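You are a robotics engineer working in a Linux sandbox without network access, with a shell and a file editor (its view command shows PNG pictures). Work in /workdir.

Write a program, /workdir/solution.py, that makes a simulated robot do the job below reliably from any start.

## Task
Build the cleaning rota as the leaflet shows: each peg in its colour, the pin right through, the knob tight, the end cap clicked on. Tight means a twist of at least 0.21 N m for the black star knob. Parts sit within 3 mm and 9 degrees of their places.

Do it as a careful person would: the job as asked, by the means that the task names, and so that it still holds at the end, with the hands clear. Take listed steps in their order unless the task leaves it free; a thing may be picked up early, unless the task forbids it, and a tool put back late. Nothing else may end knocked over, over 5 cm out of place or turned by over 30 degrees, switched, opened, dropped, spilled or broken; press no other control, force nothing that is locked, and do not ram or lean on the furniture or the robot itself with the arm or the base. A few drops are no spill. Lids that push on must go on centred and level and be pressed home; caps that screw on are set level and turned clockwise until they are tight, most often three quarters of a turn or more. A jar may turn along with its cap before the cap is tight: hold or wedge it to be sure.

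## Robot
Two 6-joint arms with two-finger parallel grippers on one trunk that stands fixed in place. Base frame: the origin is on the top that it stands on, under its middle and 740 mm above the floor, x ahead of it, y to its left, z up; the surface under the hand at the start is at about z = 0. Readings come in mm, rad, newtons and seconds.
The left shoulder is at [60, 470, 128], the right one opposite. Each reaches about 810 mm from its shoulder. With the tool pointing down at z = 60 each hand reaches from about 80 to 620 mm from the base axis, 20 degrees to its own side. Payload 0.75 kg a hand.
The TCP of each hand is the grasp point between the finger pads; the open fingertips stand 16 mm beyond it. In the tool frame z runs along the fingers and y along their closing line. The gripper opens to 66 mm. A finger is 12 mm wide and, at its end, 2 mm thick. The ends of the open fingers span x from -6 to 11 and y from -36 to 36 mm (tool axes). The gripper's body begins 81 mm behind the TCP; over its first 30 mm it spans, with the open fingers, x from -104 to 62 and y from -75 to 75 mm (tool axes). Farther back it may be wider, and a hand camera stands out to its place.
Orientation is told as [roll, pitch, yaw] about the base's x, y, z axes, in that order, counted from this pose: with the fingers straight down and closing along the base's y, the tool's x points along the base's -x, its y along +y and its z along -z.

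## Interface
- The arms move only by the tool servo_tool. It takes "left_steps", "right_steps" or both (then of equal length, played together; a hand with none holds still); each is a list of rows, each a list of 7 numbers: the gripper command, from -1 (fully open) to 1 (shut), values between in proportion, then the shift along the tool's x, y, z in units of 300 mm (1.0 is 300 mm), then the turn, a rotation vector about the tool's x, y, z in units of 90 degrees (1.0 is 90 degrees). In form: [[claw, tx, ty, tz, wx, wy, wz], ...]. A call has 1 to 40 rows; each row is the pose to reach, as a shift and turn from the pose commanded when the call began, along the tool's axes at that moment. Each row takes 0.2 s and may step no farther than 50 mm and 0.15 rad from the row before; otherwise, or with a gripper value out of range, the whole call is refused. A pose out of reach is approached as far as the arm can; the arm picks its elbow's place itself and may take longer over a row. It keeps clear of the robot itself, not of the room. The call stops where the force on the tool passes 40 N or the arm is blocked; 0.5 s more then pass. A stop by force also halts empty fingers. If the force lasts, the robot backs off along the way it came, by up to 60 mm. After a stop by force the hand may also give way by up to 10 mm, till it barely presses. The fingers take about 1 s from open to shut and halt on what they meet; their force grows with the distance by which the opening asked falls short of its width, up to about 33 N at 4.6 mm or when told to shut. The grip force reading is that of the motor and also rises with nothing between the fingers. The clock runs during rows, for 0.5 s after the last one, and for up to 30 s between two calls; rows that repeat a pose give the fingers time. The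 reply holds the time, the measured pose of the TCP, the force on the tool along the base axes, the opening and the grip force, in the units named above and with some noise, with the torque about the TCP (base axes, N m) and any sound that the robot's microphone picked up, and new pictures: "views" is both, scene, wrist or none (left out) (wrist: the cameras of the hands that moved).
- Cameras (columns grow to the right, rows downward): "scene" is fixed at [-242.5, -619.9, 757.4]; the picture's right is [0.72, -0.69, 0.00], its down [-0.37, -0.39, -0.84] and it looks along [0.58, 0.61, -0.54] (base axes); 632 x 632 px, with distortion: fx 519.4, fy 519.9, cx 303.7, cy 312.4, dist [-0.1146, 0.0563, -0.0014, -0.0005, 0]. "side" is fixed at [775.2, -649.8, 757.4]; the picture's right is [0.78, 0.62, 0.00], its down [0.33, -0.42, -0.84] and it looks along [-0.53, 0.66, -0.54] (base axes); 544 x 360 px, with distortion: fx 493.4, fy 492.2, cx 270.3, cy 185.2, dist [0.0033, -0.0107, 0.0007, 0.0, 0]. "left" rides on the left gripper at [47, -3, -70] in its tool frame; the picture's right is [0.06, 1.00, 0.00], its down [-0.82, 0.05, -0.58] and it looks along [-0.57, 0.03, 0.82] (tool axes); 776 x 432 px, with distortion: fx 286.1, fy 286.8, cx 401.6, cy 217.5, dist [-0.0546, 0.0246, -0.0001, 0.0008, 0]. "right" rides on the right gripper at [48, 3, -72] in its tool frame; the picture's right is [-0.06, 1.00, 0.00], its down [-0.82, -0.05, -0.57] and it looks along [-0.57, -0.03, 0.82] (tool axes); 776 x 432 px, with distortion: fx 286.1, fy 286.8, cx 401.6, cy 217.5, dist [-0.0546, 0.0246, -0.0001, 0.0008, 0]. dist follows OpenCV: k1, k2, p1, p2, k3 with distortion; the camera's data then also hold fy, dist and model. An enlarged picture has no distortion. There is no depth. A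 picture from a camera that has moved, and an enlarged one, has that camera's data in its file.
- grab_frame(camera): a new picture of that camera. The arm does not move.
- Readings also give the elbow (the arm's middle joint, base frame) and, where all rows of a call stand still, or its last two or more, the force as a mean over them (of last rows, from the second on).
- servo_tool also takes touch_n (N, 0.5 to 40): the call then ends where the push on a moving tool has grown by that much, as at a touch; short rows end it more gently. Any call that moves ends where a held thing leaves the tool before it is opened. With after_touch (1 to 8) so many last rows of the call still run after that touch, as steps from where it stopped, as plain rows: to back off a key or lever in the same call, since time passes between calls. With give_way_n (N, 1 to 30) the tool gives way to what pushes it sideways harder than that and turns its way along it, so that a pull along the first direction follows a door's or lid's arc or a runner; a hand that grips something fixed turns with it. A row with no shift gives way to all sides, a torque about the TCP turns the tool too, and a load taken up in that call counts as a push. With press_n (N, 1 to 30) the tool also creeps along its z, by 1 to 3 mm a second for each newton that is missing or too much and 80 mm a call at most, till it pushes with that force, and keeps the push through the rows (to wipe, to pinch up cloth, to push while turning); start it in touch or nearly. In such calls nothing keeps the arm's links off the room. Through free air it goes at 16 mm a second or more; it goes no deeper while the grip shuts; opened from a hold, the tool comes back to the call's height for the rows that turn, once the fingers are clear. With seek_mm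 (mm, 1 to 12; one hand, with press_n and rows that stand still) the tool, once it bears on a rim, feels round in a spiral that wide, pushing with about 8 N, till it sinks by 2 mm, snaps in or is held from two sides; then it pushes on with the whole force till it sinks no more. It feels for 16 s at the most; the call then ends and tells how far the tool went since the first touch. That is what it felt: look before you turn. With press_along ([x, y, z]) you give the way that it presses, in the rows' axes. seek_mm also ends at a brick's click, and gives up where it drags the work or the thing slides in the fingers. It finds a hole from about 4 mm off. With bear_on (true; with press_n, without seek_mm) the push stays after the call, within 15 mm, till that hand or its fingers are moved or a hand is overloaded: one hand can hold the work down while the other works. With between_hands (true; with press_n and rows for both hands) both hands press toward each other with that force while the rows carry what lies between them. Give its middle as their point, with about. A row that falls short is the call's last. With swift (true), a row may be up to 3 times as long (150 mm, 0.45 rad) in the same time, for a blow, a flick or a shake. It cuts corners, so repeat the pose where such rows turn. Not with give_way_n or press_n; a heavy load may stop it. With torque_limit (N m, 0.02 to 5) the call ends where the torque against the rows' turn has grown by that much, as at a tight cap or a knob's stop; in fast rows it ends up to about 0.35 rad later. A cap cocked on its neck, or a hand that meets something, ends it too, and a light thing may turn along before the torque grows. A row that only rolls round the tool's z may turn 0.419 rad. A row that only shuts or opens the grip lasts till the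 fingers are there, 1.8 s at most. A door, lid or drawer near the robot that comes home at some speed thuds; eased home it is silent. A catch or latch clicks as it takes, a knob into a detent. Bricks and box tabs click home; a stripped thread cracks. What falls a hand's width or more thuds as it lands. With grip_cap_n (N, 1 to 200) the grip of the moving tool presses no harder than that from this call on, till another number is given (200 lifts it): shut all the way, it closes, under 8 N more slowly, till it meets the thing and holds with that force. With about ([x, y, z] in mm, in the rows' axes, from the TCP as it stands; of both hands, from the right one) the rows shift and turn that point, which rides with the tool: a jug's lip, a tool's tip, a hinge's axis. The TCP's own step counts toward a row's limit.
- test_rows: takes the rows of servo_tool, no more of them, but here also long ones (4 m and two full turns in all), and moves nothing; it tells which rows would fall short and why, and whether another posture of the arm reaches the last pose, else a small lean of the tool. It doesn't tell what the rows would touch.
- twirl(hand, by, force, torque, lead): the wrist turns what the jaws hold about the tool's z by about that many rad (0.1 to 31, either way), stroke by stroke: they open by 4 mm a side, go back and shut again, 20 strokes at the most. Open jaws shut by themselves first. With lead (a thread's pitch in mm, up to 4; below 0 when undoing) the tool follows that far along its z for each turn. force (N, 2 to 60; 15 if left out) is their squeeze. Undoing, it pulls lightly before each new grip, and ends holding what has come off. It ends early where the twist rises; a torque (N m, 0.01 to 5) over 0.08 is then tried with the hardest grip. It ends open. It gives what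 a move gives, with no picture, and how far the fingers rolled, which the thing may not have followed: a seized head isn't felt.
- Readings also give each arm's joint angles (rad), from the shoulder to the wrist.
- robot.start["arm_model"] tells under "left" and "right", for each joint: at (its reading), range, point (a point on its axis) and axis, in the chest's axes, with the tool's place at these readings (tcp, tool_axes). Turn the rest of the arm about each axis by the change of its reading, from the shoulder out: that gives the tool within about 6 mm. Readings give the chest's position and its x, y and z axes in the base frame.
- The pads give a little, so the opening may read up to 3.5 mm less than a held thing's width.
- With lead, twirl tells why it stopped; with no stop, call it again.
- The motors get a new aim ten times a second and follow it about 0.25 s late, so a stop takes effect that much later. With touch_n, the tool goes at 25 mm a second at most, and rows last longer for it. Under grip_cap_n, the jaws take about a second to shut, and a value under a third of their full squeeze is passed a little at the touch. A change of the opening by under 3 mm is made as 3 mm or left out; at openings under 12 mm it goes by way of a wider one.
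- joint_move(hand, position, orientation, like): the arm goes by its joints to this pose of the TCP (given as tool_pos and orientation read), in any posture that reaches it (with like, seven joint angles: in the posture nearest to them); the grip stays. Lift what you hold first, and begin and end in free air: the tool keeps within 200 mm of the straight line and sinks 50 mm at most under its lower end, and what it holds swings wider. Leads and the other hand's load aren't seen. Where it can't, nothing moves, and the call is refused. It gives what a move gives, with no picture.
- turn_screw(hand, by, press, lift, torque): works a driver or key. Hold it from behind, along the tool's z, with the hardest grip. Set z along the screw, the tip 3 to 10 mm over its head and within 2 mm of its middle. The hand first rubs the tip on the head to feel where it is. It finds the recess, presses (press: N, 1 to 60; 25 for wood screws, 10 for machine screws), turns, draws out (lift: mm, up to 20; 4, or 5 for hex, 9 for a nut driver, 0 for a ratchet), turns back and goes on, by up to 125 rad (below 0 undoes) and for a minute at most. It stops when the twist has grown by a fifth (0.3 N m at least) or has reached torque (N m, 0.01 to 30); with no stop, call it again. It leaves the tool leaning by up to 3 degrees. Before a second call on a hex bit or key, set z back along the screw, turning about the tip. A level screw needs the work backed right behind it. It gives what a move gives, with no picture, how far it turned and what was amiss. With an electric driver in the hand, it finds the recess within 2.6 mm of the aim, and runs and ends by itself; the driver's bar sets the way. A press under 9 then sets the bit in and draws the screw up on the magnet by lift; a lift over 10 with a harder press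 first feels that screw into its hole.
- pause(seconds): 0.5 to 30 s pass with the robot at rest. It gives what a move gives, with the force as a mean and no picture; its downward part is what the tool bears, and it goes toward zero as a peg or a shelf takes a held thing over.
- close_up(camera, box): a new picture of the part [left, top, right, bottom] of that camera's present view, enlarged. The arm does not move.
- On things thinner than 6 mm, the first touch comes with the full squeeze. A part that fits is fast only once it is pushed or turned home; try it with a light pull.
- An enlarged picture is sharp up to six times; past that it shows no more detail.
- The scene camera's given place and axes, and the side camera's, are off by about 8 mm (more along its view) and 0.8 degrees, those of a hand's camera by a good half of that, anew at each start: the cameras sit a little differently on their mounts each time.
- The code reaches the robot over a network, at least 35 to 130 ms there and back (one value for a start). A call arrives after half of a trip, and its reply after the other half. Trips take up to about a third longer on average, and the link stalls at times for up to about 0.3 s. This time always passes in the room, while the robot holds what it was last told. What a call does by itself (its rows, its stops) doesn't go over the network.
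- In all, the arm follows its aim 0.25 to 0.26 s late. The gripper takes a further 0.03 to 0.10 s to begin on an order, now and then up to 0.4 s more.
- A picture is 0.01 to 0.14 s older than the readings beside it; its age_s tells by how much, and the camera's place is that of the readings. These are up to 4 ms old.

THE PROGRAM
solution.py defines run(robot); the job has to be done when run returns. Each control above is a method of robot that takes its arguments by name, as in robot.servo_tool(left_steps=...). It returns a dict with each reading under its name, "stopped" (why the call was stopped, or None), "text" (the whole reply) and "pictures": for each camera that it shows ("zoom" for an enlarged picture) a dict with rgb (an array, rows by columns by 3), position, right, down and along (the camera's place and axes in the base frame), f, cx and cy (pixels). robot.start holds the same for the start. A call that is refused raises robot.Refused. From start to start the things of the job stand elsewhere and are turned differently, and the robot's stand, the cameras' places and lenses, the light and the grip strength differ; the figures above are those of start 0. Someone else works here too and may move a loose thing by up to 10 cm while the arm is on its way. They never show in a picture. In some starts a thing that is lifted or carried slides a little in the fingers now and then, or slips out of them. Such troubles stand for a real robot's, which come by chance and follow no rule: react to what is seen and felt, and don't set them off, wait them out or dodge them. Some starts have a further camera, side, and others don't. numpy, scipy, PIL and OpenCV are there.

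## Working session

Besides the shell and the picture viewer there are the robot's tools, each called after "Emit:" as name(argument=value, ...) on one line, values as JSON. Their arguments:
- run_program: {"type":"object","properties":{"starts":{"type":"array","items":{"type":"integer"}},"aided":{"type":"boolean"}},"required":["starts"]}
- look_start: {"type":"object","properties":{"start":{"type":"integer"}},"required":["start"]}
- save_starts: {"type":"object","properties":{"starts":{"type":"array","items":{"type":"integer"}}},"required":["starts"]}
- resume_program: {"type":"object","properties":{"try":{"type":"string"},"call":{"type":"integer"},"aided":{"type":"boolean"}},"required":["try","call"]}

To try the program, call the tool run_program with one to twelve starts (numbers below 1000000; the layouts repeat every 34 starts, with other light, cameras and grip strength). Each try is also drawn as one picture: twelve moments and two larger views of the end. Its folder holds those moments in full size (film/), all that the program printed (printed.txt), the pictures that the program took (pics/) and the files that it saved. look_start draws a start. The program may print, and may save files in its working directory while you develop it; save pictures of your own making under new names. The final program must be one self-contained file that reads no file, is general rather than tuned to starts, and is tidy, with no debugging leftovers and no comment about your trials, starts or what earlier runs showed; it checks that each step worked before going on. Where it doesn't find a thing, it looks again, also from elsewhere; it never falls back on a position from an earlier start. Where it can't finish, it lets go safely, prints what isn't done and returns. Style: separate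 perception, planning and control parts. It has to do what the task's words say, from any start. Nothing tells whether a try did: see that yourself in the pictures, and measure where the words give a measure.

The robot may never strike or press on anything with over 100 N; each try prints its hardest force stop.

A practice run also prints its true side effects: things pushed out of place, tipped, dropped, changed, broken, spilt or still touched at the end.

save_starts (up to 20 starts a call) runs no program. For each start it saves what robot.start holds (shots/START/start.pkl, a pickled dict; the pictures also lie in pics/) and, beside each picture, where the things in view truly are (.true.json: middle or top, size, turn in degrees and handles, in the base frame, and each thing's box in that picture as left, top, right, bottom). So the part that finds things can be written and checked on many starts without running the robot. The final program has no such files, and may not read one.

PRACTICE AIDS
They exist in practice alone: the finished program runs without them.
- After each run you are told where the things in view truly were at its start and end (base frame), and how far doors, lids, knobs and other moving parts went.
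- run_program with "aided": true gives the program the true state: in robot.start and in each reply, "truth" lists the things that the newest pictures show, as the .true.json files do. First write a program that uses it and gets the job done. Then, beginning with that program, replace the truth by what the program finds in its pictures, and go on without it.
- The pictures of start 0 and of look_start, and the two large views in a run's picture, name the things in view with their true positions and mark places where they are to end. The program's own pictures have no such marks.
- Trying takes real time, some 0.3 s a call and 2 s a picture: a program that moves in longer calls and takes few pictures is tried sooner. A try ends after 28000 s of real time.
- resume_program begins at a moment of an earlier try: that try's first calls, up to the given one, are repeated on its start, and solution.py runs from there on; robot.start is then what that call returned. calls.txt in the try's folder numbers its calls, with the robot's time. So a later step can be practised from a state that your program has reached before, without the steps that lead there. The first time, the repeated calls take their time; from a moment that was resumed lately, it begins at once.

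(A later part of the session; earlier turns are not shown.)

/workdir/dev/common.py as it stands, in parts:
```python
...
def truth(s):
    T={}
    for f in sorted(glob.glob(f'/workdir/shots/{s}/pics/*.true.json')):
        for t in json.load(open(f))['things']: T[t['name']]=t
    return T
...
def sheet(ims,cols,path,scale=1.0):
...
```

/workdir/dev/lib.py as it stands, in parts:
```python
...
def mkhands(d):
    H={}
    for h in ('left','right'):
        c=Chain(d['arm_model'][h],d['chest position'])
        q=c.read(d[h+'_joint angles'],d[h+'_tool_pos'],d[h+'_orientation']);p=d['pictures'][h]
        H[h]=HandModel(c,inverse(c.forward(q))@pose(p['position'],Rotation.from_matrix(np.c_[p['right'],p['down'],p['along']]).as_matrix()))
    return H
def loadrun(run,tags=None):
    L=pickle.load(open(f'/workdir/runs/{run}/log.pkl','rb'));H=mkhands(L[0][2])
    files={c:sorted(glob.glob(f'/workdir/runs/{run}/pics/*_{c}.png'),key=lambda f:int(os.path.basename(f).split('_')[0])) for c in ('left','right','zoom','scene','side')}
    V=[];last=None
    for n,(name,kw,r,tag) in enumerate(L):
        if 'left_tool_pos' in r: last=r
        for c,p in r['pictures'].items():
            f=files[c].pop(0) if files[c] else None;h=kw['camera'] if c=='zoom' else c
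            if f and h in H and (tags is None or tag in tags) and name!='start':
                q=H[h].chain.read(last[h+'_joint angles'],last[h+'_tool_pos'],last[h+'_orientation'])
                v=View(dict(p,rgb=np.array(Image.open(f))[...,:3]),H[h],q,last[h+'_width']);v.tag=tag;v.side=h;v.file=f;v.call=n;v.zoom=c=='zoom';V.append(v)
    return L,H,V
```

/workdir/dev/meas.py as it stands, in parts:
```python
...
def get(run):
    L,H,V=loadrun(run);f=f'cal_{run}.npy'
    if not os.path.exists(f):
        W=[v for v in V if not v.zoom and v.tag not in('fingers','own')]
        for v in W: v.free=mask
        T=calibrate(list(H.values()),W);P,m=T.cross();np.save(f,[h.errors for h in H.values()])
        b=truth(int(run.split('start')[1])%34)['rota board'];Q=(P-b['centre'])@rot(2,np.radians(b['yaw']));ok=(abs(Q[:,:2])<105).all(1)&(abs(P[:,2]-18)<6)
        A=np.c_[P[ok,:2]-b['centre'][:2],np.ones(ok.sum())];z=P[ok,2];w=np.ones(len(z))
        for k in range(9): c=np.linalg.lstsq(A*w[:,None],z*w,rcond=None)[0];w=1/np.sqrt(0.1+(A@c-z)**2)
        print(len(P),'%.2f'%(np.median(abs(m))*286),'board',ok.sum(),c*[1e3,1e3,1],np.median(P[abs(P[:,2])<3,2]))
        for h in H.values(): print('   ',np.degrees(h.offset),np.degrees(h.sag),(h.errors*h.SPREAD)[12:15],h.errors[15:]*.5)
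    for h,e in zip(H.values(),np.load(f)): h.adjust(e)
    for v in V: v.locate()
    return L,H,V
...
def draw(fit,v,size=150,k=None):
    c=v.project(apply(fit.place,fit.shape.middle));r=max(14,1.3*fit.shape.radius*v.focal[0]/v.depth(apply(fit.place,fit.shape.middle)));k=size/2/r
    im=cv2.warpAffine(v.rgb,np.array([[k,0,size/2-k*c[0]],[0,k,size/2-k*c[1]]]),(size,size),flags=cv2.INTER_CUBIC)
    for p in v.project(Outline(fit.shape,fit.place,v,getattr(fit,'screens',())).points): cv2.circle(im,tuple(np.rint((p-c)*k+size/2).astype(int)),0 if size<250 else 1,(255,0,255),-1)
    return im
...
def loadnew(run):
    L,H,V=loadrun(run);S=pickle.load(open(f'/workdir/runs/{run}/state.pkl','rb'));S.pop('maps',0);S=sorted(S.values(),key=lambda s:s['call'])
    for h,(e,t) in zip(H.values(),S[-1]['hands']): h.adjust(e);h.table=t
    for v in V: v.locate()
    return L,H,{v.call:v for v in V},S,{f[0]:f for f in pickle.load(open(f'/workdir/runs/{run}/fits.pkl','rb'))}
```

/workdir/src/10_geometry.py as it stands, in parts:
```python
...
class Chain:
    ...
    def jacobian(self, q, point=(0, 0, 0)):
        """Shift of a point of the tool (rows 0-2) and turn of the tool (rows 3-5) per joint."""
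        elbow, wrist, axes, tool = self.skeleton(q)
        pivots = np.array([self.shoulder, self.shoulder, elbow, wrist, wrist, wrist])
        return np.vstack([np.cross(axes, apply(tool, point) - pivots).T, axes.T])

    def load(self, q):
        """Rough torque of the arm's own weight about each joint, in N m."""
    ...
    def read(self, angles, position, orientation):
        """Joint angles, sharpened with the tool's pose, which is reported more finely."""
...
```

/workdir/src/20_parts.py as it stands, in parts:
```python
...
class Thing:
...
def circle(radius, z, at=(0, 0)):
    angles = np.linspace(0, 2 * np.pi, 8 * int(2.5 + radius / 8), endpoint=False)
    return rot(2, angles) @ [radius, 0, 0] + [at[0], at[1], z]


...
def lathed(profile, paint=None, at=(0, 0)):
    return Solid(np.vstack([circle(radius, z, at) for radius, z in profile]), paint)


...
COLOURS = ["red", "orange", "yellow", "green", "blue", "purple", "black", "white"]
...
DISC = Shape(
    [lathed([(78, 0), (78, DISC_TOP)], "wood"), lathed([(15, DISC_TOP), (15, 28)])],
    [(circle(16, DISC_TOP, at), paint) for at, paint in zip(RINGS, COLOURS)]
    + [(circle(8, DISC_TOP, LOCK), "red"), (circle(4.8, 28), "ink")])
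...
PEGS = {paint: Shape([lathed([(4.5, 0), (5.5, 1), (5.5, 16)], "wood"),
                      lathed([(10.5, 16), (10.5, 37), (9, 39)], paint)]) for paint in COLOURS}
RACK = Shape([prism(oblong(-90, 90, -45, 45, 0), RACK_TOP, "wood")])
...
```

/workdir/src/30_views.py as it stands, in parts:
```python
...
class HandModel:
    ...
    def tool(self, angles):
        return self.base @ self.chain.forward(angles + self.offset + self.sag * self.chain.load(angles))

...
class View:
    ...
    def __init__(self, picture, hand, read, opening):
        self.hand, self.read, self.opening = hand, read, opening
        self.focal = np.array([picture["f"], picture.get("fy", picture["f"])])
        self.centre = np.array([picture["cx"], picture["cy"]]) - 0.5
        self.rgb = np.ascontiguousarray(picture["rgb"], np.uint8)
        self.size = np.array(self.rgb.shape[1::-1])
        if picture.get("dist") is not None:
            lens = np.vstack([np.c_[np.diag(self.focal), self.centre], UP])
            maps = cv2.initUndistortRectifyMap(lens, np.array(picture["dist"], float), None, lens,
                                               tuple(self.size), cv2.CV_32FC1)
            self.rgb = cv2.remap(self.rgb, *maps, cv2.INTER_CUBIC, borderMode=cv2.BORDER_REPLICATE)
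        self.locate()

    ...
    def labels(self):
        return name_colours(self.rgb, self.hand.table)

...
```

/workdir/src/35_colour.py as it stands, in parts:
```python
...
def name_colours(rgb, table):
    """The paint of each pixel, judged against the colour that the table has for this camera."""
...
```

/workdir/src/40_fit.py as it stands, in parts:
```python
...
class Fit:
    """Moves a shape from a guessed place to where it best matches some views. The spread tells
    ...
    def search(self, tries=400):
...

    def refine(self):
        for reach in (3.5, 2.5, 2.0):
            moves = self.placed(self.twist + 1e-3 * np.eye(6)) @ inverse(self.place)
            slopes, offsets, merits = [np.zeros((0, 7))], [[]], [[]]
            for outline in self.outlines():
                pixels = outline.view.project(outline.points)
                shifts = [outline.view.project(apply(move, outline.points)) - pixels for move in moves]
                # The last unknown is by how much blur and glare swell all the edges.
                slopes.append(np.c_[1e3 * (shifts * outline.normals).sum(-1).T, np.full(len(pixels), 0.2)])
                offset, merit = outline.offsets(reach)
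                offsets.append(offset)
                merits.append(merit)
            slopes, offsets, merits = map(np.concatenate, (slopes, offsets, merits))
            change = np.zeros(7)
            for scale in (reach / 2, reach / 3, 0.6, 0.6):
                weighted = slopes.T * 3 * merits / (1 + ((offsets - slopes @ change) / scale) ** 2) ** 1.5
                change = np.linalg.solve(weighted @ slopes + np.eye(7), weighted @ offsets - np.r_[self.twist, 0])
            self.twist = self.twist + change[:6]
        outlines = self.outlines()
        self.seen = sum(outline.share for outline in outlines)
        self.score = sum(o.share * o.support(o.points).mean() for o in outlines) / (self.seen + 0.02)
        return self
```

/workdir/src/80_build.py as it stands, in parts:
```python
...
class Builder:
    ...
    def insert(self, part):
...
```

View /tmp/a.png

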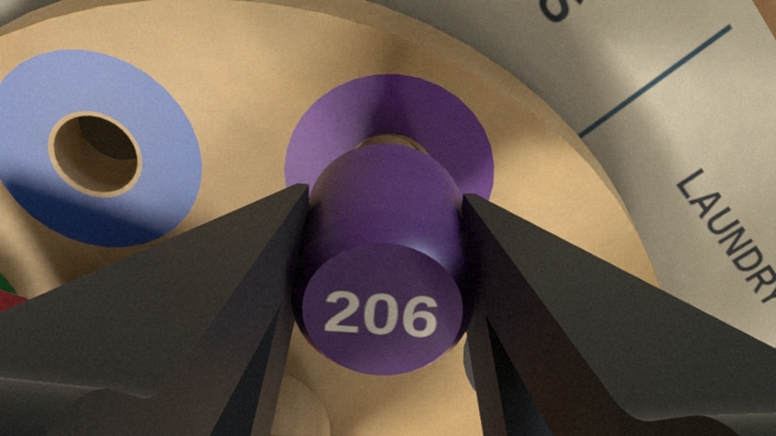

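```bash
cd /workdir && cat dev/t23.py dev/common.py; ls dev/*.pkl; python3 - <<'E'
import sys;sys.path.insert(0,'dev')
from common import *
import numpy as np
for s in range(34):
    T=truth(s)
    T={t['name']:t for t in (T if isinstance(T,list) else T.values())}
    o=[]
    for n,t in T.items():
        c=np.array(t['centre'][:2]);d=[c-[60,470],c-[60,-470]];k=np.argmin([np.hypot(*x) for x in d]);r=np.hypot(*d[k])
        if (r>505 or r<150) and any(w in n for w in ('peg','pin','spacer','disc','pointer','collar','knob','plate','rota board')): o.append('%s %s r%d rel%d t%d'%(n.replace(' room',''),'LR'[k],r,(t['yaw']-np.degrees(np.arctan2(d[k][1],d[k][0]))+180)%360-180,t['tilt']))
    print(s,'; '.join(o))
E
```

```text
from meas import *
def scene(s):
    f=f'scene_{s}.pkl'
    if not os.path.exists(f):
        L,H,V=getc(f'005_start{s}');V=[v for v in V if v.tag=='survey'];sc=Scene(make_parts(),[h.chain.shoulder for h in H.values()]);sc.take_stock(Votes(V))
        pickle.dump((list(H.values()),{p.name:p.place for p in sc.parts+sc.holders+[sc.board]},sc.fixed,sc.clutter),open(f,'wb'))
    H,P,F,C=pickle.load(open(f,'rb'));sc=Scene(make_parts(),[]);sc.fixed,sc.clutter=F,C
    for p in sc.parts+sc.holders+[sc.board]: p.place=P[p.name]
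    return H,sc
if __name__=='__main__':
  for s in map(int,sys.argv[1:]):
    H,sc=scene(s);o=[];t=time.time()
    if s==0: c=H[0].chain;print(len(gripper_balls()),c.upper,c.fore,c.hand,c.bend,c.low,c.high,c.forward([0,-0.25,1.8,0,1.6,0])[:3,2:])
    for p in sc.parts:
        goal=sc.board.place@pose(p.goal);w=p.name[:3]
        if p.name=='plate' and p.place[0,1]<0: p.place=p.place@pose([0,0,0],rot(2,np.pi))
        for k in range(4):
            T=plan_transfer(p,goal,H,sc.obstacles(p))
            if T is None: w+=' NONE';break
            w+=' %s%.0f(%.1f)'%('LR'[H.index(T.hand)],np.degrees(np.arctan2(T.grip[2,0],-T.grip[2,2])),T.cost)
            if T.place is None: break
            p.place=T.place
        p.place=goal
        if not w.endswith((' L0(0.1)',' L0(0.2)',' L0(0.3)',' L0(0.4)')) or k: o.append(w)
    print(s,'%.0fs'%(time.time()-t),' | '.join(o),flush=True)
import json,glob,pickle,numpy as np,cv2
from PIL import Image
def truth(s):
    T={}
    for f in sorted(glob.glob(f'/workdir/shots/{s}/pics/*.true.json')):
        for t in json.load(open(f))['things']: T[t['name']]=t
    return T
def start(s): return pickle.load(open(f'/workdir/shots/{s}/start.pkl','rb'))
def proj(p,X):
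    X=np.asarray(X,float); d=X-p['position']
    x=d@p['right'];y=d@p['down'];z=d@p['along']
    x=x/z;y=y/z
    if 'dist' in p:
        k1,k2,p1,p2,k3=p['dist']; r=x*x+y*y; g=1+k1*r+k2*r*r+k3*r**3
        x,y=x*g+2*p1*x*y+p2*(r+2*x*x),y*g+p1*(r+2*y*y)+2*p2*x*y
    return np.stack([p['f']*x+p['cx'],p.get('fy',p['f'])*y+p['cy']],-1)
def sheet(ims,cols,path,scale=1.0):
    ims=[np.asarray(i) for i in ims]
    if scale!=1: ims=[cv2.resize(i,None,fx=scale,fy=scale,interpolation=cv2.INTER_AREA if scale<1 else cv2.INTER_CUBIC) for i in ims]
    h=max(i.shape[0] for i in ims);w=max(i.shape[1] for i in ims)
    rows=(len(ims)+cols-1)//cols
    W=np.zeros((rows*h,cols*w,3),np.uint8)
    for k,i in enumerate(ims):
        if i.ndim==2: i=np.dstack([i]*3)
        W[(k//cols)*h:(k//cols)*h+i.shape[0],(k%cols)*w:(k%cols)*w+i.shape[1]]=i[...,:3]
    Image.fromarray(W).save(path)
dev/ba_004_start0.pkl
dev/ba_004_start2.pkl
dev/ba_004_start5.pkl
dev/colours.pkl
dev/fr.pkl
dev/scene_0.pkl
dev/scene_1.pkl
dev/scene_16.pkl
dev/scene_17.pkl
dev/scene_19.pkl
dev/scene_2.pkl
dev/scene_26.pkl
dev/scene_27.pkl
dev/scene_3.pkl
dev/scene_4.pkl
dev/scene_5.pkl
dev/scene_8.pkl
0 green peg R r509 rel61 t0; white peg L r540 rel-34 t0; lock pin R r561 rel29 t84; title plate L r506 rel-46 t0
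1 green peg R r513 rel173 t0; blue peg L r554 rel14 t180; white peg R r564 rel101 t0; lock pin R r694 rel-177 t84; tall collar L r637 rel162 t0; title plate L r525 rel-46 t0
2 flat spacer R r584 rel-29 t0; title plate R r545 rel-147 t0
3 white peg R r578 rel-36 t0; lock pin L r687 rel8 t85; title plate L r519 rel-53 t0
4 orange peg R r506 rel-138 t0; yellow peg R r513 rel-146 t0; black peg R r576 rel40 t90; red pointer L r525 rel-95 t0; title plate R r565 rel-132 t0
5 red peg R r513 rel-149 t0; orange peg L r547 rel-34 t0; blue peg R r539 rel-145 t0; black peg L r515 rel86 t0; tall collar R r521 rel151 t0; title plate L r583 rel-41 t0
6 yellow peg R r509 rel-55 t0; lock pin R r542 rel129 t84; tall collar R r573 rel-112 t0; title plate R r535 rel-141 t0
7 black peg R r532 rel-144 t0; lock pin R r556 rel73 t84; title plate R r577 rel-142 t0
8 green peg L r512 rel-29 t0; white peg R r518 rel116 t0; lock pin R r670 rel38 t84
9 black peg R r536 rel-146 t0; tall collar R r511 rel-60 t0; title plate R r564 rel-127 t0
10 black peg L r547 rel-98 t90; lock pin R r536 rel122 t84; title plate R r573 rel-127 t0
11 white peg R r510 rel18 t0; red pointer L r512 rel-100 t0; lock pin L r665 rel-116 t84; title plate L r525 rel-46 t0
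12 black peg L r551 rel-23 t0; lock pin R r575 rel-23 t84; title plate R r571 rel-140 t0
13 black peg R r530 rel-141 t0; lock pin R r553 rel-108 t0; tall collar R r509 rel34 t0; title plate R r565 rel-126 t0
14 green peg R r510 rel119 t90; white peg L r540 rel-34 t0; lock pin R r565 rel-150 t84
15 flat spacer L r536 rel70 t0; orange peg R r536 rel-144 t0; purple peg R r509 rel-149 t0; black peg L r550 rel-34 t0; white peg R r574 rel-25 t0; tall collar R r648 rel147 t0; title plate R r605 rel-131 t0
16 title plate R r534 rel-127 t0
17 orange peg R r536 rel-144 t0; black peg L r550 rel-34 t0; lock pin R r645 rel-173 t84; title plate L r563 rel-34 t0
18 black peg R r532 rel-144 t0; title plate R r596 rel-148 t0
19 yellow peg R r516 rel-150 t0; black peg R r541 rel-145 t0; white peg R r528 rel-50 t0; lock pin R r579 rel35 t84; title plate R r550 rel-124 t0
20 lock pin L r654 rel73 t84; tall collar L r578 rel-177 t0
21 red pointer L r552 rel-22 t0; lock pin R r590 rel-9 t84; title plate L r550 rel-42 t0
22 black peg R r522 rel-147 t0; lock pin R r649 rel129 t84; tall collar R r572 rel-104 t0; title plate L r638 rel-42 t0
23 white peg L r533 rel-38 t0; lock pin R r652 rel-65 t84; tall collar L r585 rel136 t0; title plate L r516 rel-46 t0
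24 green peg R r529 rel-122 t0; white peg L r540 rel-34 t0; lock pin L r596 rel106 t84
25 white peg L r540 rel-34 t0; lock pin L r624 rel156 t84; tall collar L r559 rel-62 t0; title plate L r506 rel-47 t0
26 orange peg R r507 rel-143 t0; yellow peg R r519 rel-150 t0; black peg R r545 rel-146 t0; tall collar R r667 rel-120 t0; title plate R r551 rel-133 t0
27 black peg L r549 rel83 t0; title plate R r575 rel-128 t0
28 yellow peg L r524 rel58 t0; black peg R r533 rel-142 t0; lock pin R r585 rel-100 t84; title plate R r593 rel-132 t0
29 orange peg R r536 rel-144 t0; lock pin R r589 rel31 t85; title plate L r602 rel-40 t0
30 black peg R r527 rel-142 t0; lock pin R r550 rel119 t85; title plate R r593 rel-115 t0
31 flat spacer L r567 rel31 t0; title plate R r536 rel-140 t0
32 red peg R r527 rel-149 t0; orange peg L r537 rel-35 t0; blue peg R r553 rel-145 t0; red pointer L r518 rel65 t0; lock pin R r600 rel-138 t84; title plate L r584 rel-36 t0
33 yellow peg L r513 rel168 t0; black peg L r538 rel-91 t0; title plate R r565 rel-129 t0
```

```bash
cd /workdir/dev && free -m | head -2; cat /sys/fs/cgroup/memory.max 2>/dev/null; cat meas.py | cut -c1-220 | head -64; cat > t30.py <<'E'
from lib import *
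for run in ('012_start0','011_start0'):
    L=pickle.load(open(f'/workdir/runs/{run}/log.pkl','rb'));S=pickle.load(open(f'/workdir/runs/{run}/state.pkl','rb'));c=mkhands(L[0][2])['left'].chain
    X=[];Y=[]
    for n,(name,kw,r,tag) in enumerate(L):
        if n in S and n>0 and name=='servo_tool' and (14<=n<=33 if run[2]=='2' else 12<=n<=30 or 110<=n):
            q=c.read(r['left_joint angles'],r['left_tool_pos'],r['left_orientation']);J=c.jacobian(q)
            X.append(S[n]['arms'][0]['aim']-q);Y.append(-J.T@np.r_[np.array(r['left_ft_force'])/1e3,r['left_ft_torque']])
    X=np.array(X);Y=np.array(Y)
    print(run,[(round(np.polyfit(X[:,j],Y[:,j],1)[0],1),round(np.corrcoef(X[:,j],Y[:,j])[0,1],2)) for j in range(6)])
    if run[2]=='2': print(np.c_[X*1e3,Y][::3])
E
python3 t30.py | sed 's/np.float64//g'
```

```text
               total        used        free      shared  buff/cache   available
Mem:            3984         321        3688          13         196        3663
from lib import *
mask=np.full((432,776),1,np.uint8)
cv2.fillPoly(mask,[np.array([[0,212],[322,140],[330,200],[246,432],[0,432]]),np.array([[776,225],[470,145],[460,210],[570,432],[776,432]])],0)
def get(run):
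    L,H,V=loadrun(run);f=f'cal_{run}.npy'
    if not os.path.exists(f):
        W=[v for v in V if not v.zoom and v.tag not in('fingers','own')]
        for v in W: v.free=mask
        T=calibrate(list(H.values()),W);P,m=T.cross();np.save(f,[h.errors for h in H.values()])
        b=truth(int(run.split('start')[1])%34)['rota board'];Q=(P-b['centre'])@rot(2,np.radians(b['yaw']));ok=(abs(Q[:,:2])<105).all(1)&(abs(P[:,2]-18)<6)
        A=np.c_[P[ok,:2]-b['centre'][:2],np.ones(ok.sum())];z=P[ok,2];w=np.ones(len(z))
        for k in range(9): c=np.linalg.lstsq(A*w[:,None],z*w,rcond=None)[0];w=1/np.sqrt(0.1+(A@c-z)**2)
        print(len(P),'%.2f'%(np.median(abs(m))*286),'board',ok.sum(),c*[1e3,1e3,1],np.median(P[abs(P[:,2])<3,2]))
        for h in H.values(): print('   ',np.degrees(h.offset),np.degrees(h.sag),(h.errors*h.SPREAD)[12:15],h.errors[15:]*.5)
    for h,e in zip(H.values(),np.load(f)): h.adjust(e)
    for v in V: v.locate()
    return L,H,V
def rect(v,O,ex,ey,xr,yr,s,step=5,gamma=0.7):
    x=np.arange(xr[0],xr[1],1/s);y=np.arange(yr[1],yr[0],-1/s)
    P=np.array(O,float)+x[None,:,None]*np.array(ex)+y[:,None,None]*np.array(ey)
    uv=v.project(P).astype(np.float32);im=(255*(cv2.remap(v.rgb,uv[...,0],uv[...,1],cv2.INTER_CUBIC)/255)**gamma).astype(np.uint8);g=im.copy()
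    for a in range(int(np.ceil(xr[0]/step))*step,int(xr[1]),step):
        c=int(round((a-xr[0])*s));cv2.line(g,(c,0),(c,9999),(0,255,255));cv2.putText(im,str(a),(c,10),0,0.35,(255,0,255))
    for a in range(int(np.ceil(yr[0]/step))*step,int(yr[1]),step):
        c=int(round((yr[1]-a)*s));cv2.line(g,(0,c),(9999,c),(0,255,255));cv2.putText(im,str(a),(0,c),0,0.35,(255,0,255))
    return cv2.addWeighted(im,.75,g,.25,0)
if __name__=='__main__':
    get('006_start4')
    L,H,V=get('006_start0')
    F=[v for v in V if v.tag=='fingers']
    ims=[]
    for k,ax in ((0,0),(1,1),(2,1)):
        T=F[4*k].tool;ims.append(rect(F[4*k+2],T[:3,3]+(T[:3,1]*-36 if k==0 else 0),T[:3,ax],T[:3,2],(-115,115),(-150,30),2.3,10,0.45))
    for k,ax in ((0,0),(1,1),(2,1)):
        T=F[4*k].tool;ims.append(rect(F[4*k+3],T[:3,3]+(T[:3,1]*-36 if k==0 else 0),T[:3,ax],T[:3,2],(-55,55),(-50,25),4.8,5,0.45))
    sheet(ims,3,'/tmp/a.png')
def shape_of(n):
    k=n.split()[-1];return PEGS[n.split()[0]] if k=='peg' else globals()[k.upper()]
def true_places(t):
    sh=shape_of(t['name']);c=np.array(t['centre']);y=np.radians(t['yaw']);a=np.radians(t['tilt'])
    Rs=[rot(2,y)@rot(0,a)] if t['tilt'] in(0,180) else [rot(2,y+k*np.pi/6)@rot(0,a) for k in range(12)]
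    out=[pose(c-R@sh.middle,R) for R in Rs]
    if t['tilt']==0: out[0][2,3]=t['foot_top_z'][0]
    return out
def draw(fit,v,size=150,k=None):
    c=v.project(apply(fit.place,fit.shape.middle));r=max(14,1.3*fit.shape.radius*v.focal[0]/v.depth(apply(fit.place,fit.shape.middle)));k=size/2/r
    im=cv2.warpAffine(v.rgb,np.array([[k,0,size/2-k*c[0]],[0,k,size/2-k*c[1]]]),(size,size),flags=cv2.INTER_CUBIC)
    for p in v.project(Outline(fit.shape,fit.place,v,getattr(fit,'screens',())).points): cv2.circle(im,tuple(np.rint((p-c)*k+size/2).astype(int)),0 if size<250 else 1,(255,0,255),-1)
    return im
PAL=np.array([(255,0,0),(255,140,0),(255,255,0),(0,200,0),(0,0,255),(160,0,200),(0,0,0),(255,255,255),(150,150,150),(90,120,90),(140,90,40),(0,170,190)],np.uint8)
def getc(run):
    L,H,V=get(run)
    for n,h in H.items(): h.table=table_colour([v for v in V if v.side==n and v.tag=='survey'])
    for v in V:
        if v.zoom: v.labels=name_colours(v.rgb,v.hand.table*.77)
    return L,H,V
def loadnew(run):
    L,H,V=loadrun(run);S=pickle.load(open(f'/workdir/runs/{run}/state.pkl','rb'));S.pop('maps',0);S=sorted(S.values(),key=lambda s:s['call'])
    for h,(e,t) in zip(H.values(),S[-1]['hands']): h.adjust(e);h.table=t
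    for v in V: v.locate()
    return L,H,{v.call:v for v in V},S,{f[0]:f for f in pickle.load(open(f'/workdir/runs/{run}/fits.pkl','rb'))}
012_start0 [((115.2), (0.37)), ((296.5), (0.97)), ((249.0), (0.89)), ((-18.3), (-0.11)), ((118.3), (0.92)), ((8.0), (0.4))]
[[ -0.76   8.27   8.81   2.88  -5.64  -0.93  -0.22   1.14   1.38  -0.16  -0.21  -0.02]
 [ -1.68  10.98   9.63   3.24  -9.28  -2.05  -0.13   1.1    1.73  -0.07   0.07   0.01]
 [ -2.04  12.05   5.8    3.39  -8.41  -2.57  -0.09   0.86   1.1   -0.09  -0.17  -0.04]
 [ -1.59  18.87  11.43   3.83 -19.17   0.82  -0.21   4.61   3.64  -0.02  -1.06   0.03]
 [ -1.67  27.2   16.93   3.28 -27.19   0.69  -0.06   6.51   4.49   0.09  -1.71   0.05]
 [ -0.95  30.78  18.54   2.3  -24.39   1.32  -0.21   6.95   3.33  -0.05  -2.78   0.04]
 [ -1.24  36.53  23.84   1.71 -30.3    1.11   0.05   9.55   5.98   0.08  -2.86  -0.04]]
011_start0 [((77.8), (0.63)), ((241.1), (0.96)), ((156.5), (0.8)), ((1.2), (0.01)), ((69.4), (0.84)), ((3.9), (0.8))]
```

```bash
cd /workdir && cp -r src /tmp/src_ctx3 && python3 - <<'E'
def sub(p,*pairs):
    s=open(p).read()
    for a,b in zip(pairs[::2],pairs[1::2]):
        assert a in s,(p,a); s=s.replace(a,b)
    open(p,'w').write(s)
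sub('src/20_parts.py',
"""lathed([(10.5, 16), (10.5, 37), (9, 39)], paint)]) for paint in COLOURS}""",
"""lathed([(10.5, 16), (10.5, 37), (9, 39)], paint)], [(circle(9, 39), None)])
        for paint in COLOURS}""")
sub('src/30_views.py',
"""        self.hand, self.read, self.opening = hand, read, opening
""","""        self.hand, self.read, self.opening, self.exposure = hand, read, opening, 1.0
""",
"name_colours(self.rgb, self.hand.table)","name_colours(self.rgb, self.hand.table * self.exposure)")
sub('src/40_fit.py',
"""    def refine(self):
""","""    def refine(self, *close_ups):
        self.views += close_ups
""")
open('/tmp/sub.py','w').write('''def sub(p,*pairs):
    s=open(p).read()
    for a,b in zip(pairs[::2],pairs[1::2]):
        assert a in s,(p,a); s=s.replace(a,b)
    open(p,'w').write(s)
''')
E
cp /tmp/sub.py dev/sub.py; cd dev; python3 - <<'E'
from sub import sub
sub('lib.py',"""    V=[];last=None
""","""    V=[];last=None
    for c in files:
        k=sum(c in r['pictures'] for _,_,r,_ in L);files[c]=files[c][len(files[c])-k:] if k else []
""","v.zoom=c=='zoom';","v.zoom=c=='zoom';v.exposure=.77 if v.zoom else 1;")
E
cat > t31.py <<'E'
from meas import *
L,H,V,S,F=loadnew('018_start0');print(list(V));z=[v for v in V.values() if v.zoom][0];n=V[z.call-1]
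st=[s for s in S if s['call']==n.call][0];sh=PEGS['purple'];P=n.tool@st['load'][1];print(st['load'][1])
sp=np.array([1.5,.4,1,.7,2,0]);f=Fit(sh,P,[n],sp,n.tool[:3,:3]).refine();print(f.twist*sp,f.score)
f.refine(z);print(f.twist*sp,f.score);f=Fit(sh,P,[z],sp,n.tool[:3,:3]).search().refine();print(f.twist*sp,f.score)
sp=np.array([1.5,1.5,.1,.1,.1,.2])
for vs in ([n],[z]):
    g=Fit(DISC,st['parts']['disc']['place'],vs,sp,screens=[Thing(sh,P)]).refine();print(g.twist*sp,g.score)
print(n.rgb[110:255,272:532].mean((0,1)),z.rgb.mean((0,1)))
sheet([draw(f,z,600),draw(f,n,600)],2,'/tmp/a.png')
E
python3 t31.py
```

```text
[2, 7, 9, 13, 14]
[[-0.71  0.7  -0.    2.01]
 [ 0.7   0.71 -0.    0.06]
 [ 0.   -0.   -1.   37.22]
 [ 0.    0.    0.    1.  ]]
[ 0.04 -0.13  0.36 -0.63  0.25  0.  ] 0.6658405194933736
[ 0.32 -0.06 -0.15 -0.82  0.02 -0.  ] 0.691971156565325
[ 0.25 -0.07 -0.04 -0.78  0.02 -0.  ] 0.6975863786425984
[-0.04 -0.26  0.04 -0.01  0.01 -0.  ] 0.7840236370330723
[-0.07 -0.28  0.02 -0.01  0.02 -0.03] 0.8281749966822235
[96.25 84.1  76.53] [106.62  93.43  84.69]
```

View /tmp/a.png

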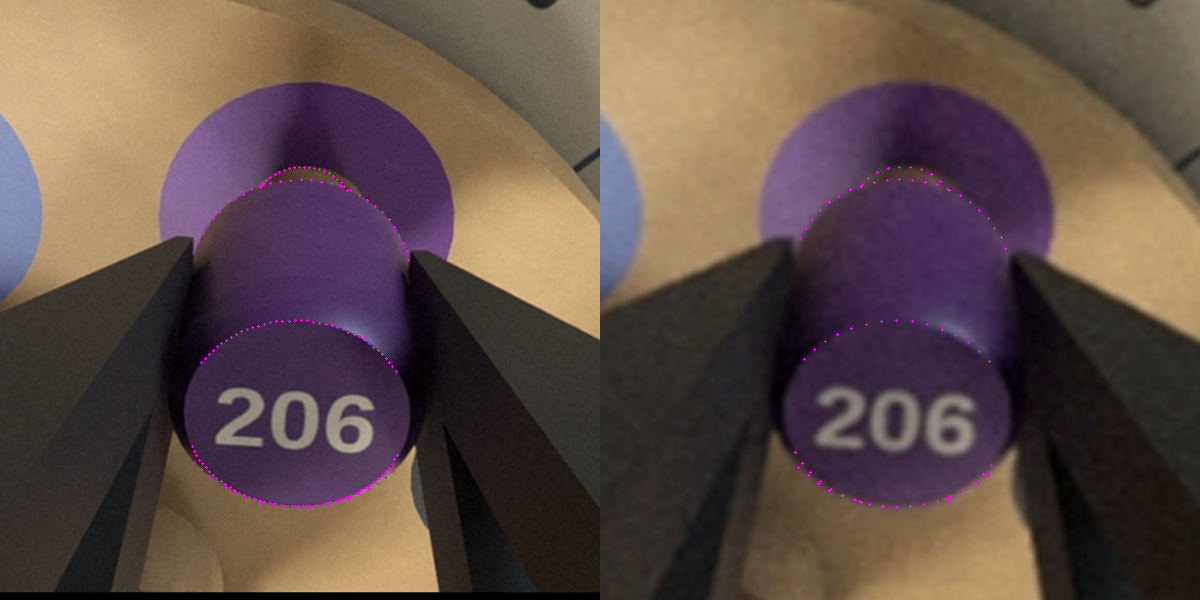

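```bash
cd /workdir; wc -l src/*.py dev/*.py | tail -60; cat src/00_head.py src/10_geometry.py
```

```text
    42 src/25_kit.py
   176 src/30_views.py
    58 src/35_colour.py
   106 src/40_fit.py
    80 src/45_votes.py
   119 src/50_scene.py
   184 src/60_plan.py
   112 src/70_arm.py
   159 src/80_build.py
    66 dev/ba0.py
    26 dev/common.py
    26 dev/cover.py
    31 dev/exp1.py
    70 dev/exp2.py
    22 dev/exp3.py
    32 dev/explib.py
    45 dev/fit0.py
    30 dev/fit1.py
    28 dev/fit2.py
    32 dev/fit3.py
     6 dev/fits.py
    30 dev/fr.py
    16 dev/fr2.py
    37 dev/fr3.py
    25 dev/lib.py
    24 dev/logwrap.py
    61 dev/meas.py
     1 dev/res.py
     6 dev/resume.py
   239 dev/sol_survey.py
     3 dev/special.py
     5 dev/sub.py
    18 dev/t1.py
    15 dev/t10.py
    20 dev/t11.py
     9 dev/t12.py
    13 dev/t13.py
    35 dev/t14.py
    15 dev/t15.py
    26 dev/t16.py
    21 dev/t2.py
    14 dev/t20.py
    12 dev/t21.py
    23 dev/t22.py
    25 dev/t23.py
    13 dev/t24.py
     6 dev/t3.py
    11 dev/t30.py
    10 dev/t31.py
    14 dev/t4.py
    29 dev/t5.py
    15 dev/t6.py
    11 dev/t7.py
    11 dev/t8.py
    17 dev/t9.py
     7 dev/tr.py
    79 dev/trace.py
    32 dev/xa.py
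    10 dev/xlib.py
  2746 total
"""Builds the cleaning rota as its leaflet shows."""

import dataclasses
import functools
import itertools

import cv2
import numpy as np
from scipy import ndimage
from scipy.spatial import ConvexHull, cKDTree
from scipy.spatial.transform import Rotation

# ======================================================================================
# Geometry and kinematics (lengths in mm, angles in rad, poses as 4 x 4 matrices)
# ======================================================================================

UP = np.array([0.0, 0.0, 1.0])
TOOL_DOWN = np.diag([-1.0, 1.0, -1.0])


def unit(v):
    v = np.asarray(v, float)
    return v / np.maximum(length(v)[..., None], 1e-12)


def length(v):
    return np.sqrt(np.einsum("...i,...i", v, v))


def wrap(angle):
    return (angle + np.pi) % (2 * np.pi) - np.pi


def heading(v):
    return np.arctan2(v[..., 1], v[..., 0])


def rot(axis, angle):
    """Rotation matrices about a coordinate axis (0, 1 or 2)."""
    angle = np.asarray(angle, float)
    i, j = (axis + 1) % 3, (axis + 2) % 3
    m = np.zeros(angle.shape + (3, 3))
    m[..., axis, axis] = 1
    m[..., i, i] = m[..., j, j] = np.cos(angle)
    m[..., j, i] = np.sin(angle)
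    m[..., i, j] = -m[..., j, i]
    return m


def rot_of(vector):
    return cv2.Rodrigues(np.asarray(vector, float))[0]


def vector_of(rotation):
    return Rotation.from_matrix(rotation).as_rotvec()


def rot_between(a, b):
    """The smallest rotation that takes direction a to direction b."""
    axis = np.cross(a, b)
    return rot_of(unit(axis) * np.arctan2(length(axis), np.dot(a, b)))


def pose(position=(0, 0, 0), rotation=np.eye(3)):
    position, rotation = np.asarray(position, float), np.asarray(rotation, float)
    m = np.zeros(np.broadcast_shapes(position.shape[:-1], rotation.shape[:-2]) + (4, 4))
    m[..., :3, :3], m[..., :3, 3], m[..., 3, 3] = rotation, position, 1
    return m


def inverse(p):
    back = np.swapaxes(p[..., :3, :3], -1, -2)
    return pose(-(back @ p[..., :3, 3:])[..., 0], back)


def apply(p, points):
    return np.asarray(points, float) @ p[:3, :3].T + p[:3, 3]


def shifted(p, shift):
    return pose(p[..., :3, 3] + shift, p[..., :3, :3])


def turned(p, rotation, about):
    """Pose p after a rotation about a point, both given in p's parent frame."""
    return pose(about - rotation @ about, rotation) @ p


def blend(a, b, share):
    turn = vector_of(b[:3, :3] @ a[:3, :3].T)
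    return pose(a[:3, 3] + share * (b[:3, 3] - a[:3, 3]), rot_of(share * turn) @ a[:3, :3])


class Chain:
    """Closed-form kinematics of one arm: waist, shoulder, elbow and a spherical wrist."""

    JOINTS = [0, 1, 3, 4, 5, 6]

    def __init__(self, model, chest):
        at, limits, point, axis = (np.array(model[key])[self.JOINTS]
                                   for key in ("at", "range", "point", "axis"))
        upper, fore, hand = point[2] - point[1], point[4] - point[2], model["tcp"] - point[4]
        self.sign = np.sign([axis[0, 2], 1, 1, axis[3] @ fore, 1, axis[5] @ hand])
        self.low, self.high = np.sort(limits * self.sign[:, None]).T
        self.shoulder = point[1] + np.round(chest)
        self.upper, self.fore, self.hand = length(upper), length(fore), length(hand)
        self.bend = np.arctan2(upper @ np.cross(axis[1], UP), upper[2]) - at[1]

    def skeleton(self, q):
        """Elbow, wrist, the six joint axes and the tool's pose."""
        q = np.moveaxis(np.asarray(q, float), -1, 0)
        waist = rot(2, q[0])
        elbow = self.shoulder + self.upper * (waist @ rot(1, q[1] + self.bend))[..., 2]
        fore = waist @ rot(1, q[1] + q[2] - np.pi / 2) @ rot(0, q[3])
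        wrist = elbow + self.fore * fore[..., 0]
        tool = fore @ rot(1, q[4] + np.pi / 2) @ rot(2, q[5])
        axes = np.stack([waist[..., 2], waist[..., 1], waist[..., 1],
                         fore[..., 0], fore[..., 1], tool[..., 2]], -2)
        return elbow, wrist, axes, pose(wrist + self.hand * tool[..., 2], tool)

    def forward(self, q):
        return self.skeleton(q)[3]

    def stretch(self, q):
        """The distance from shoulder to wrist, as a share of the greatest."""
        return abs(self.upper + self.fore * np.exp(1j * (q[..., 2] - self.bend))) / (self.upper + self.fore)

    def jacobian(self, q, point=(0, 0, 0)):
        """Shift of a point of the tool (rows 0-2) and turn of the tool (rows 3-5) per joint."""
        elbow, wrist, axes, tool = self.skeleton(q)
        pivots = np.array([self.shoulder, self.shoulder, elbow, wrist, wrist, wrist])
        return np.vstack([np.cross(axes, apply(tool, point) - pivots).T, axes.T])

    def load(self, q):
        """Rough torque of the arm's own weight about each joint, in N m."""
        elbow, wrist, axes, tool = self.skeleton(q)
        hand = wrist + 100 * tool[..., :3, 2] - 15 * tool[..., :3, 0]
        at_wrist = 0.96 * (hand - wrist)
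        at_elbow = at_wrist + 1.42 * (wrist - elbow)
        at_shoulder = at_elbow + 2.25 * (elbow - self.shoulder)
        moments = np.stack([at_shoulder] * 2 + [at_elbow] + [at_wrist] * 3, -2)
        return 9.81e-3 * (np.cross(moments, -UP) * axes).sum(-1)

    def solve(self, tool):
        """Joint angles with the elbow up and the wrist bent forward; NaN where out of reach."""
        reach = tool[..., :3, 3] - self.hand * tool[..., :3, 2] - self.shoulder
        far = length(reach)
        with np.errstate(invalid="ignore"):
            lift = np.arccos((self.upper ** 2 + far ** 2 - self.fore ** 2) / (2 * self.upper * far))
            drop = np.arccos((self.fore ** 2 + far ** 2 - self.upper ** 2) / (2 * self.fore * far))
        waist, slope = heading(reach), np.arccos(reach[..., 2] / far)
        fore = rot(2, waist) @ rot(1, slope + drop - np.pi / 2)
        m = np.swapaxes(fore, -1, -2) @ tool[..., :3, :3]
        shoulder = slope - lift - self.bend
        return np.stack([waist, shoulder, slope + drop - shoulder,
                         np.arctan2(m[..., 1, 2], -m[..., 2, 2]),
                         np.arccos(np.clip(m[..., 0, 2], -1, 1)),
                         np.arctan2(m[..., 0, 1], -m[..., 0, 0])], -1)

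    def read(self, angles, position, orientation):
        """Joint angles, sharpened with the tool's pose, which is reported more finely."""
        q = np.array(angles)[self.JOINTS] * self.sign
        tool = self.forward(q)
        rotation = Rotation.from_euler("xyz", orientation).as_matrix() @ TOOL_DOWN
        miss = np.r_[position - tool[:3, 3], vector_of(rotation @ tool[:3, :3].T), np.zeros(6)]
        noise = np.repeat([0.12, 7e-4, 6e-4, 6e-4], 3)
        rows = np.vstack([self.jacobian(q), np.eye(6)]) / noise[:, None]
        return q + np.linalg.lstsq(rows, miss / noise, rcond=None)[0]
```

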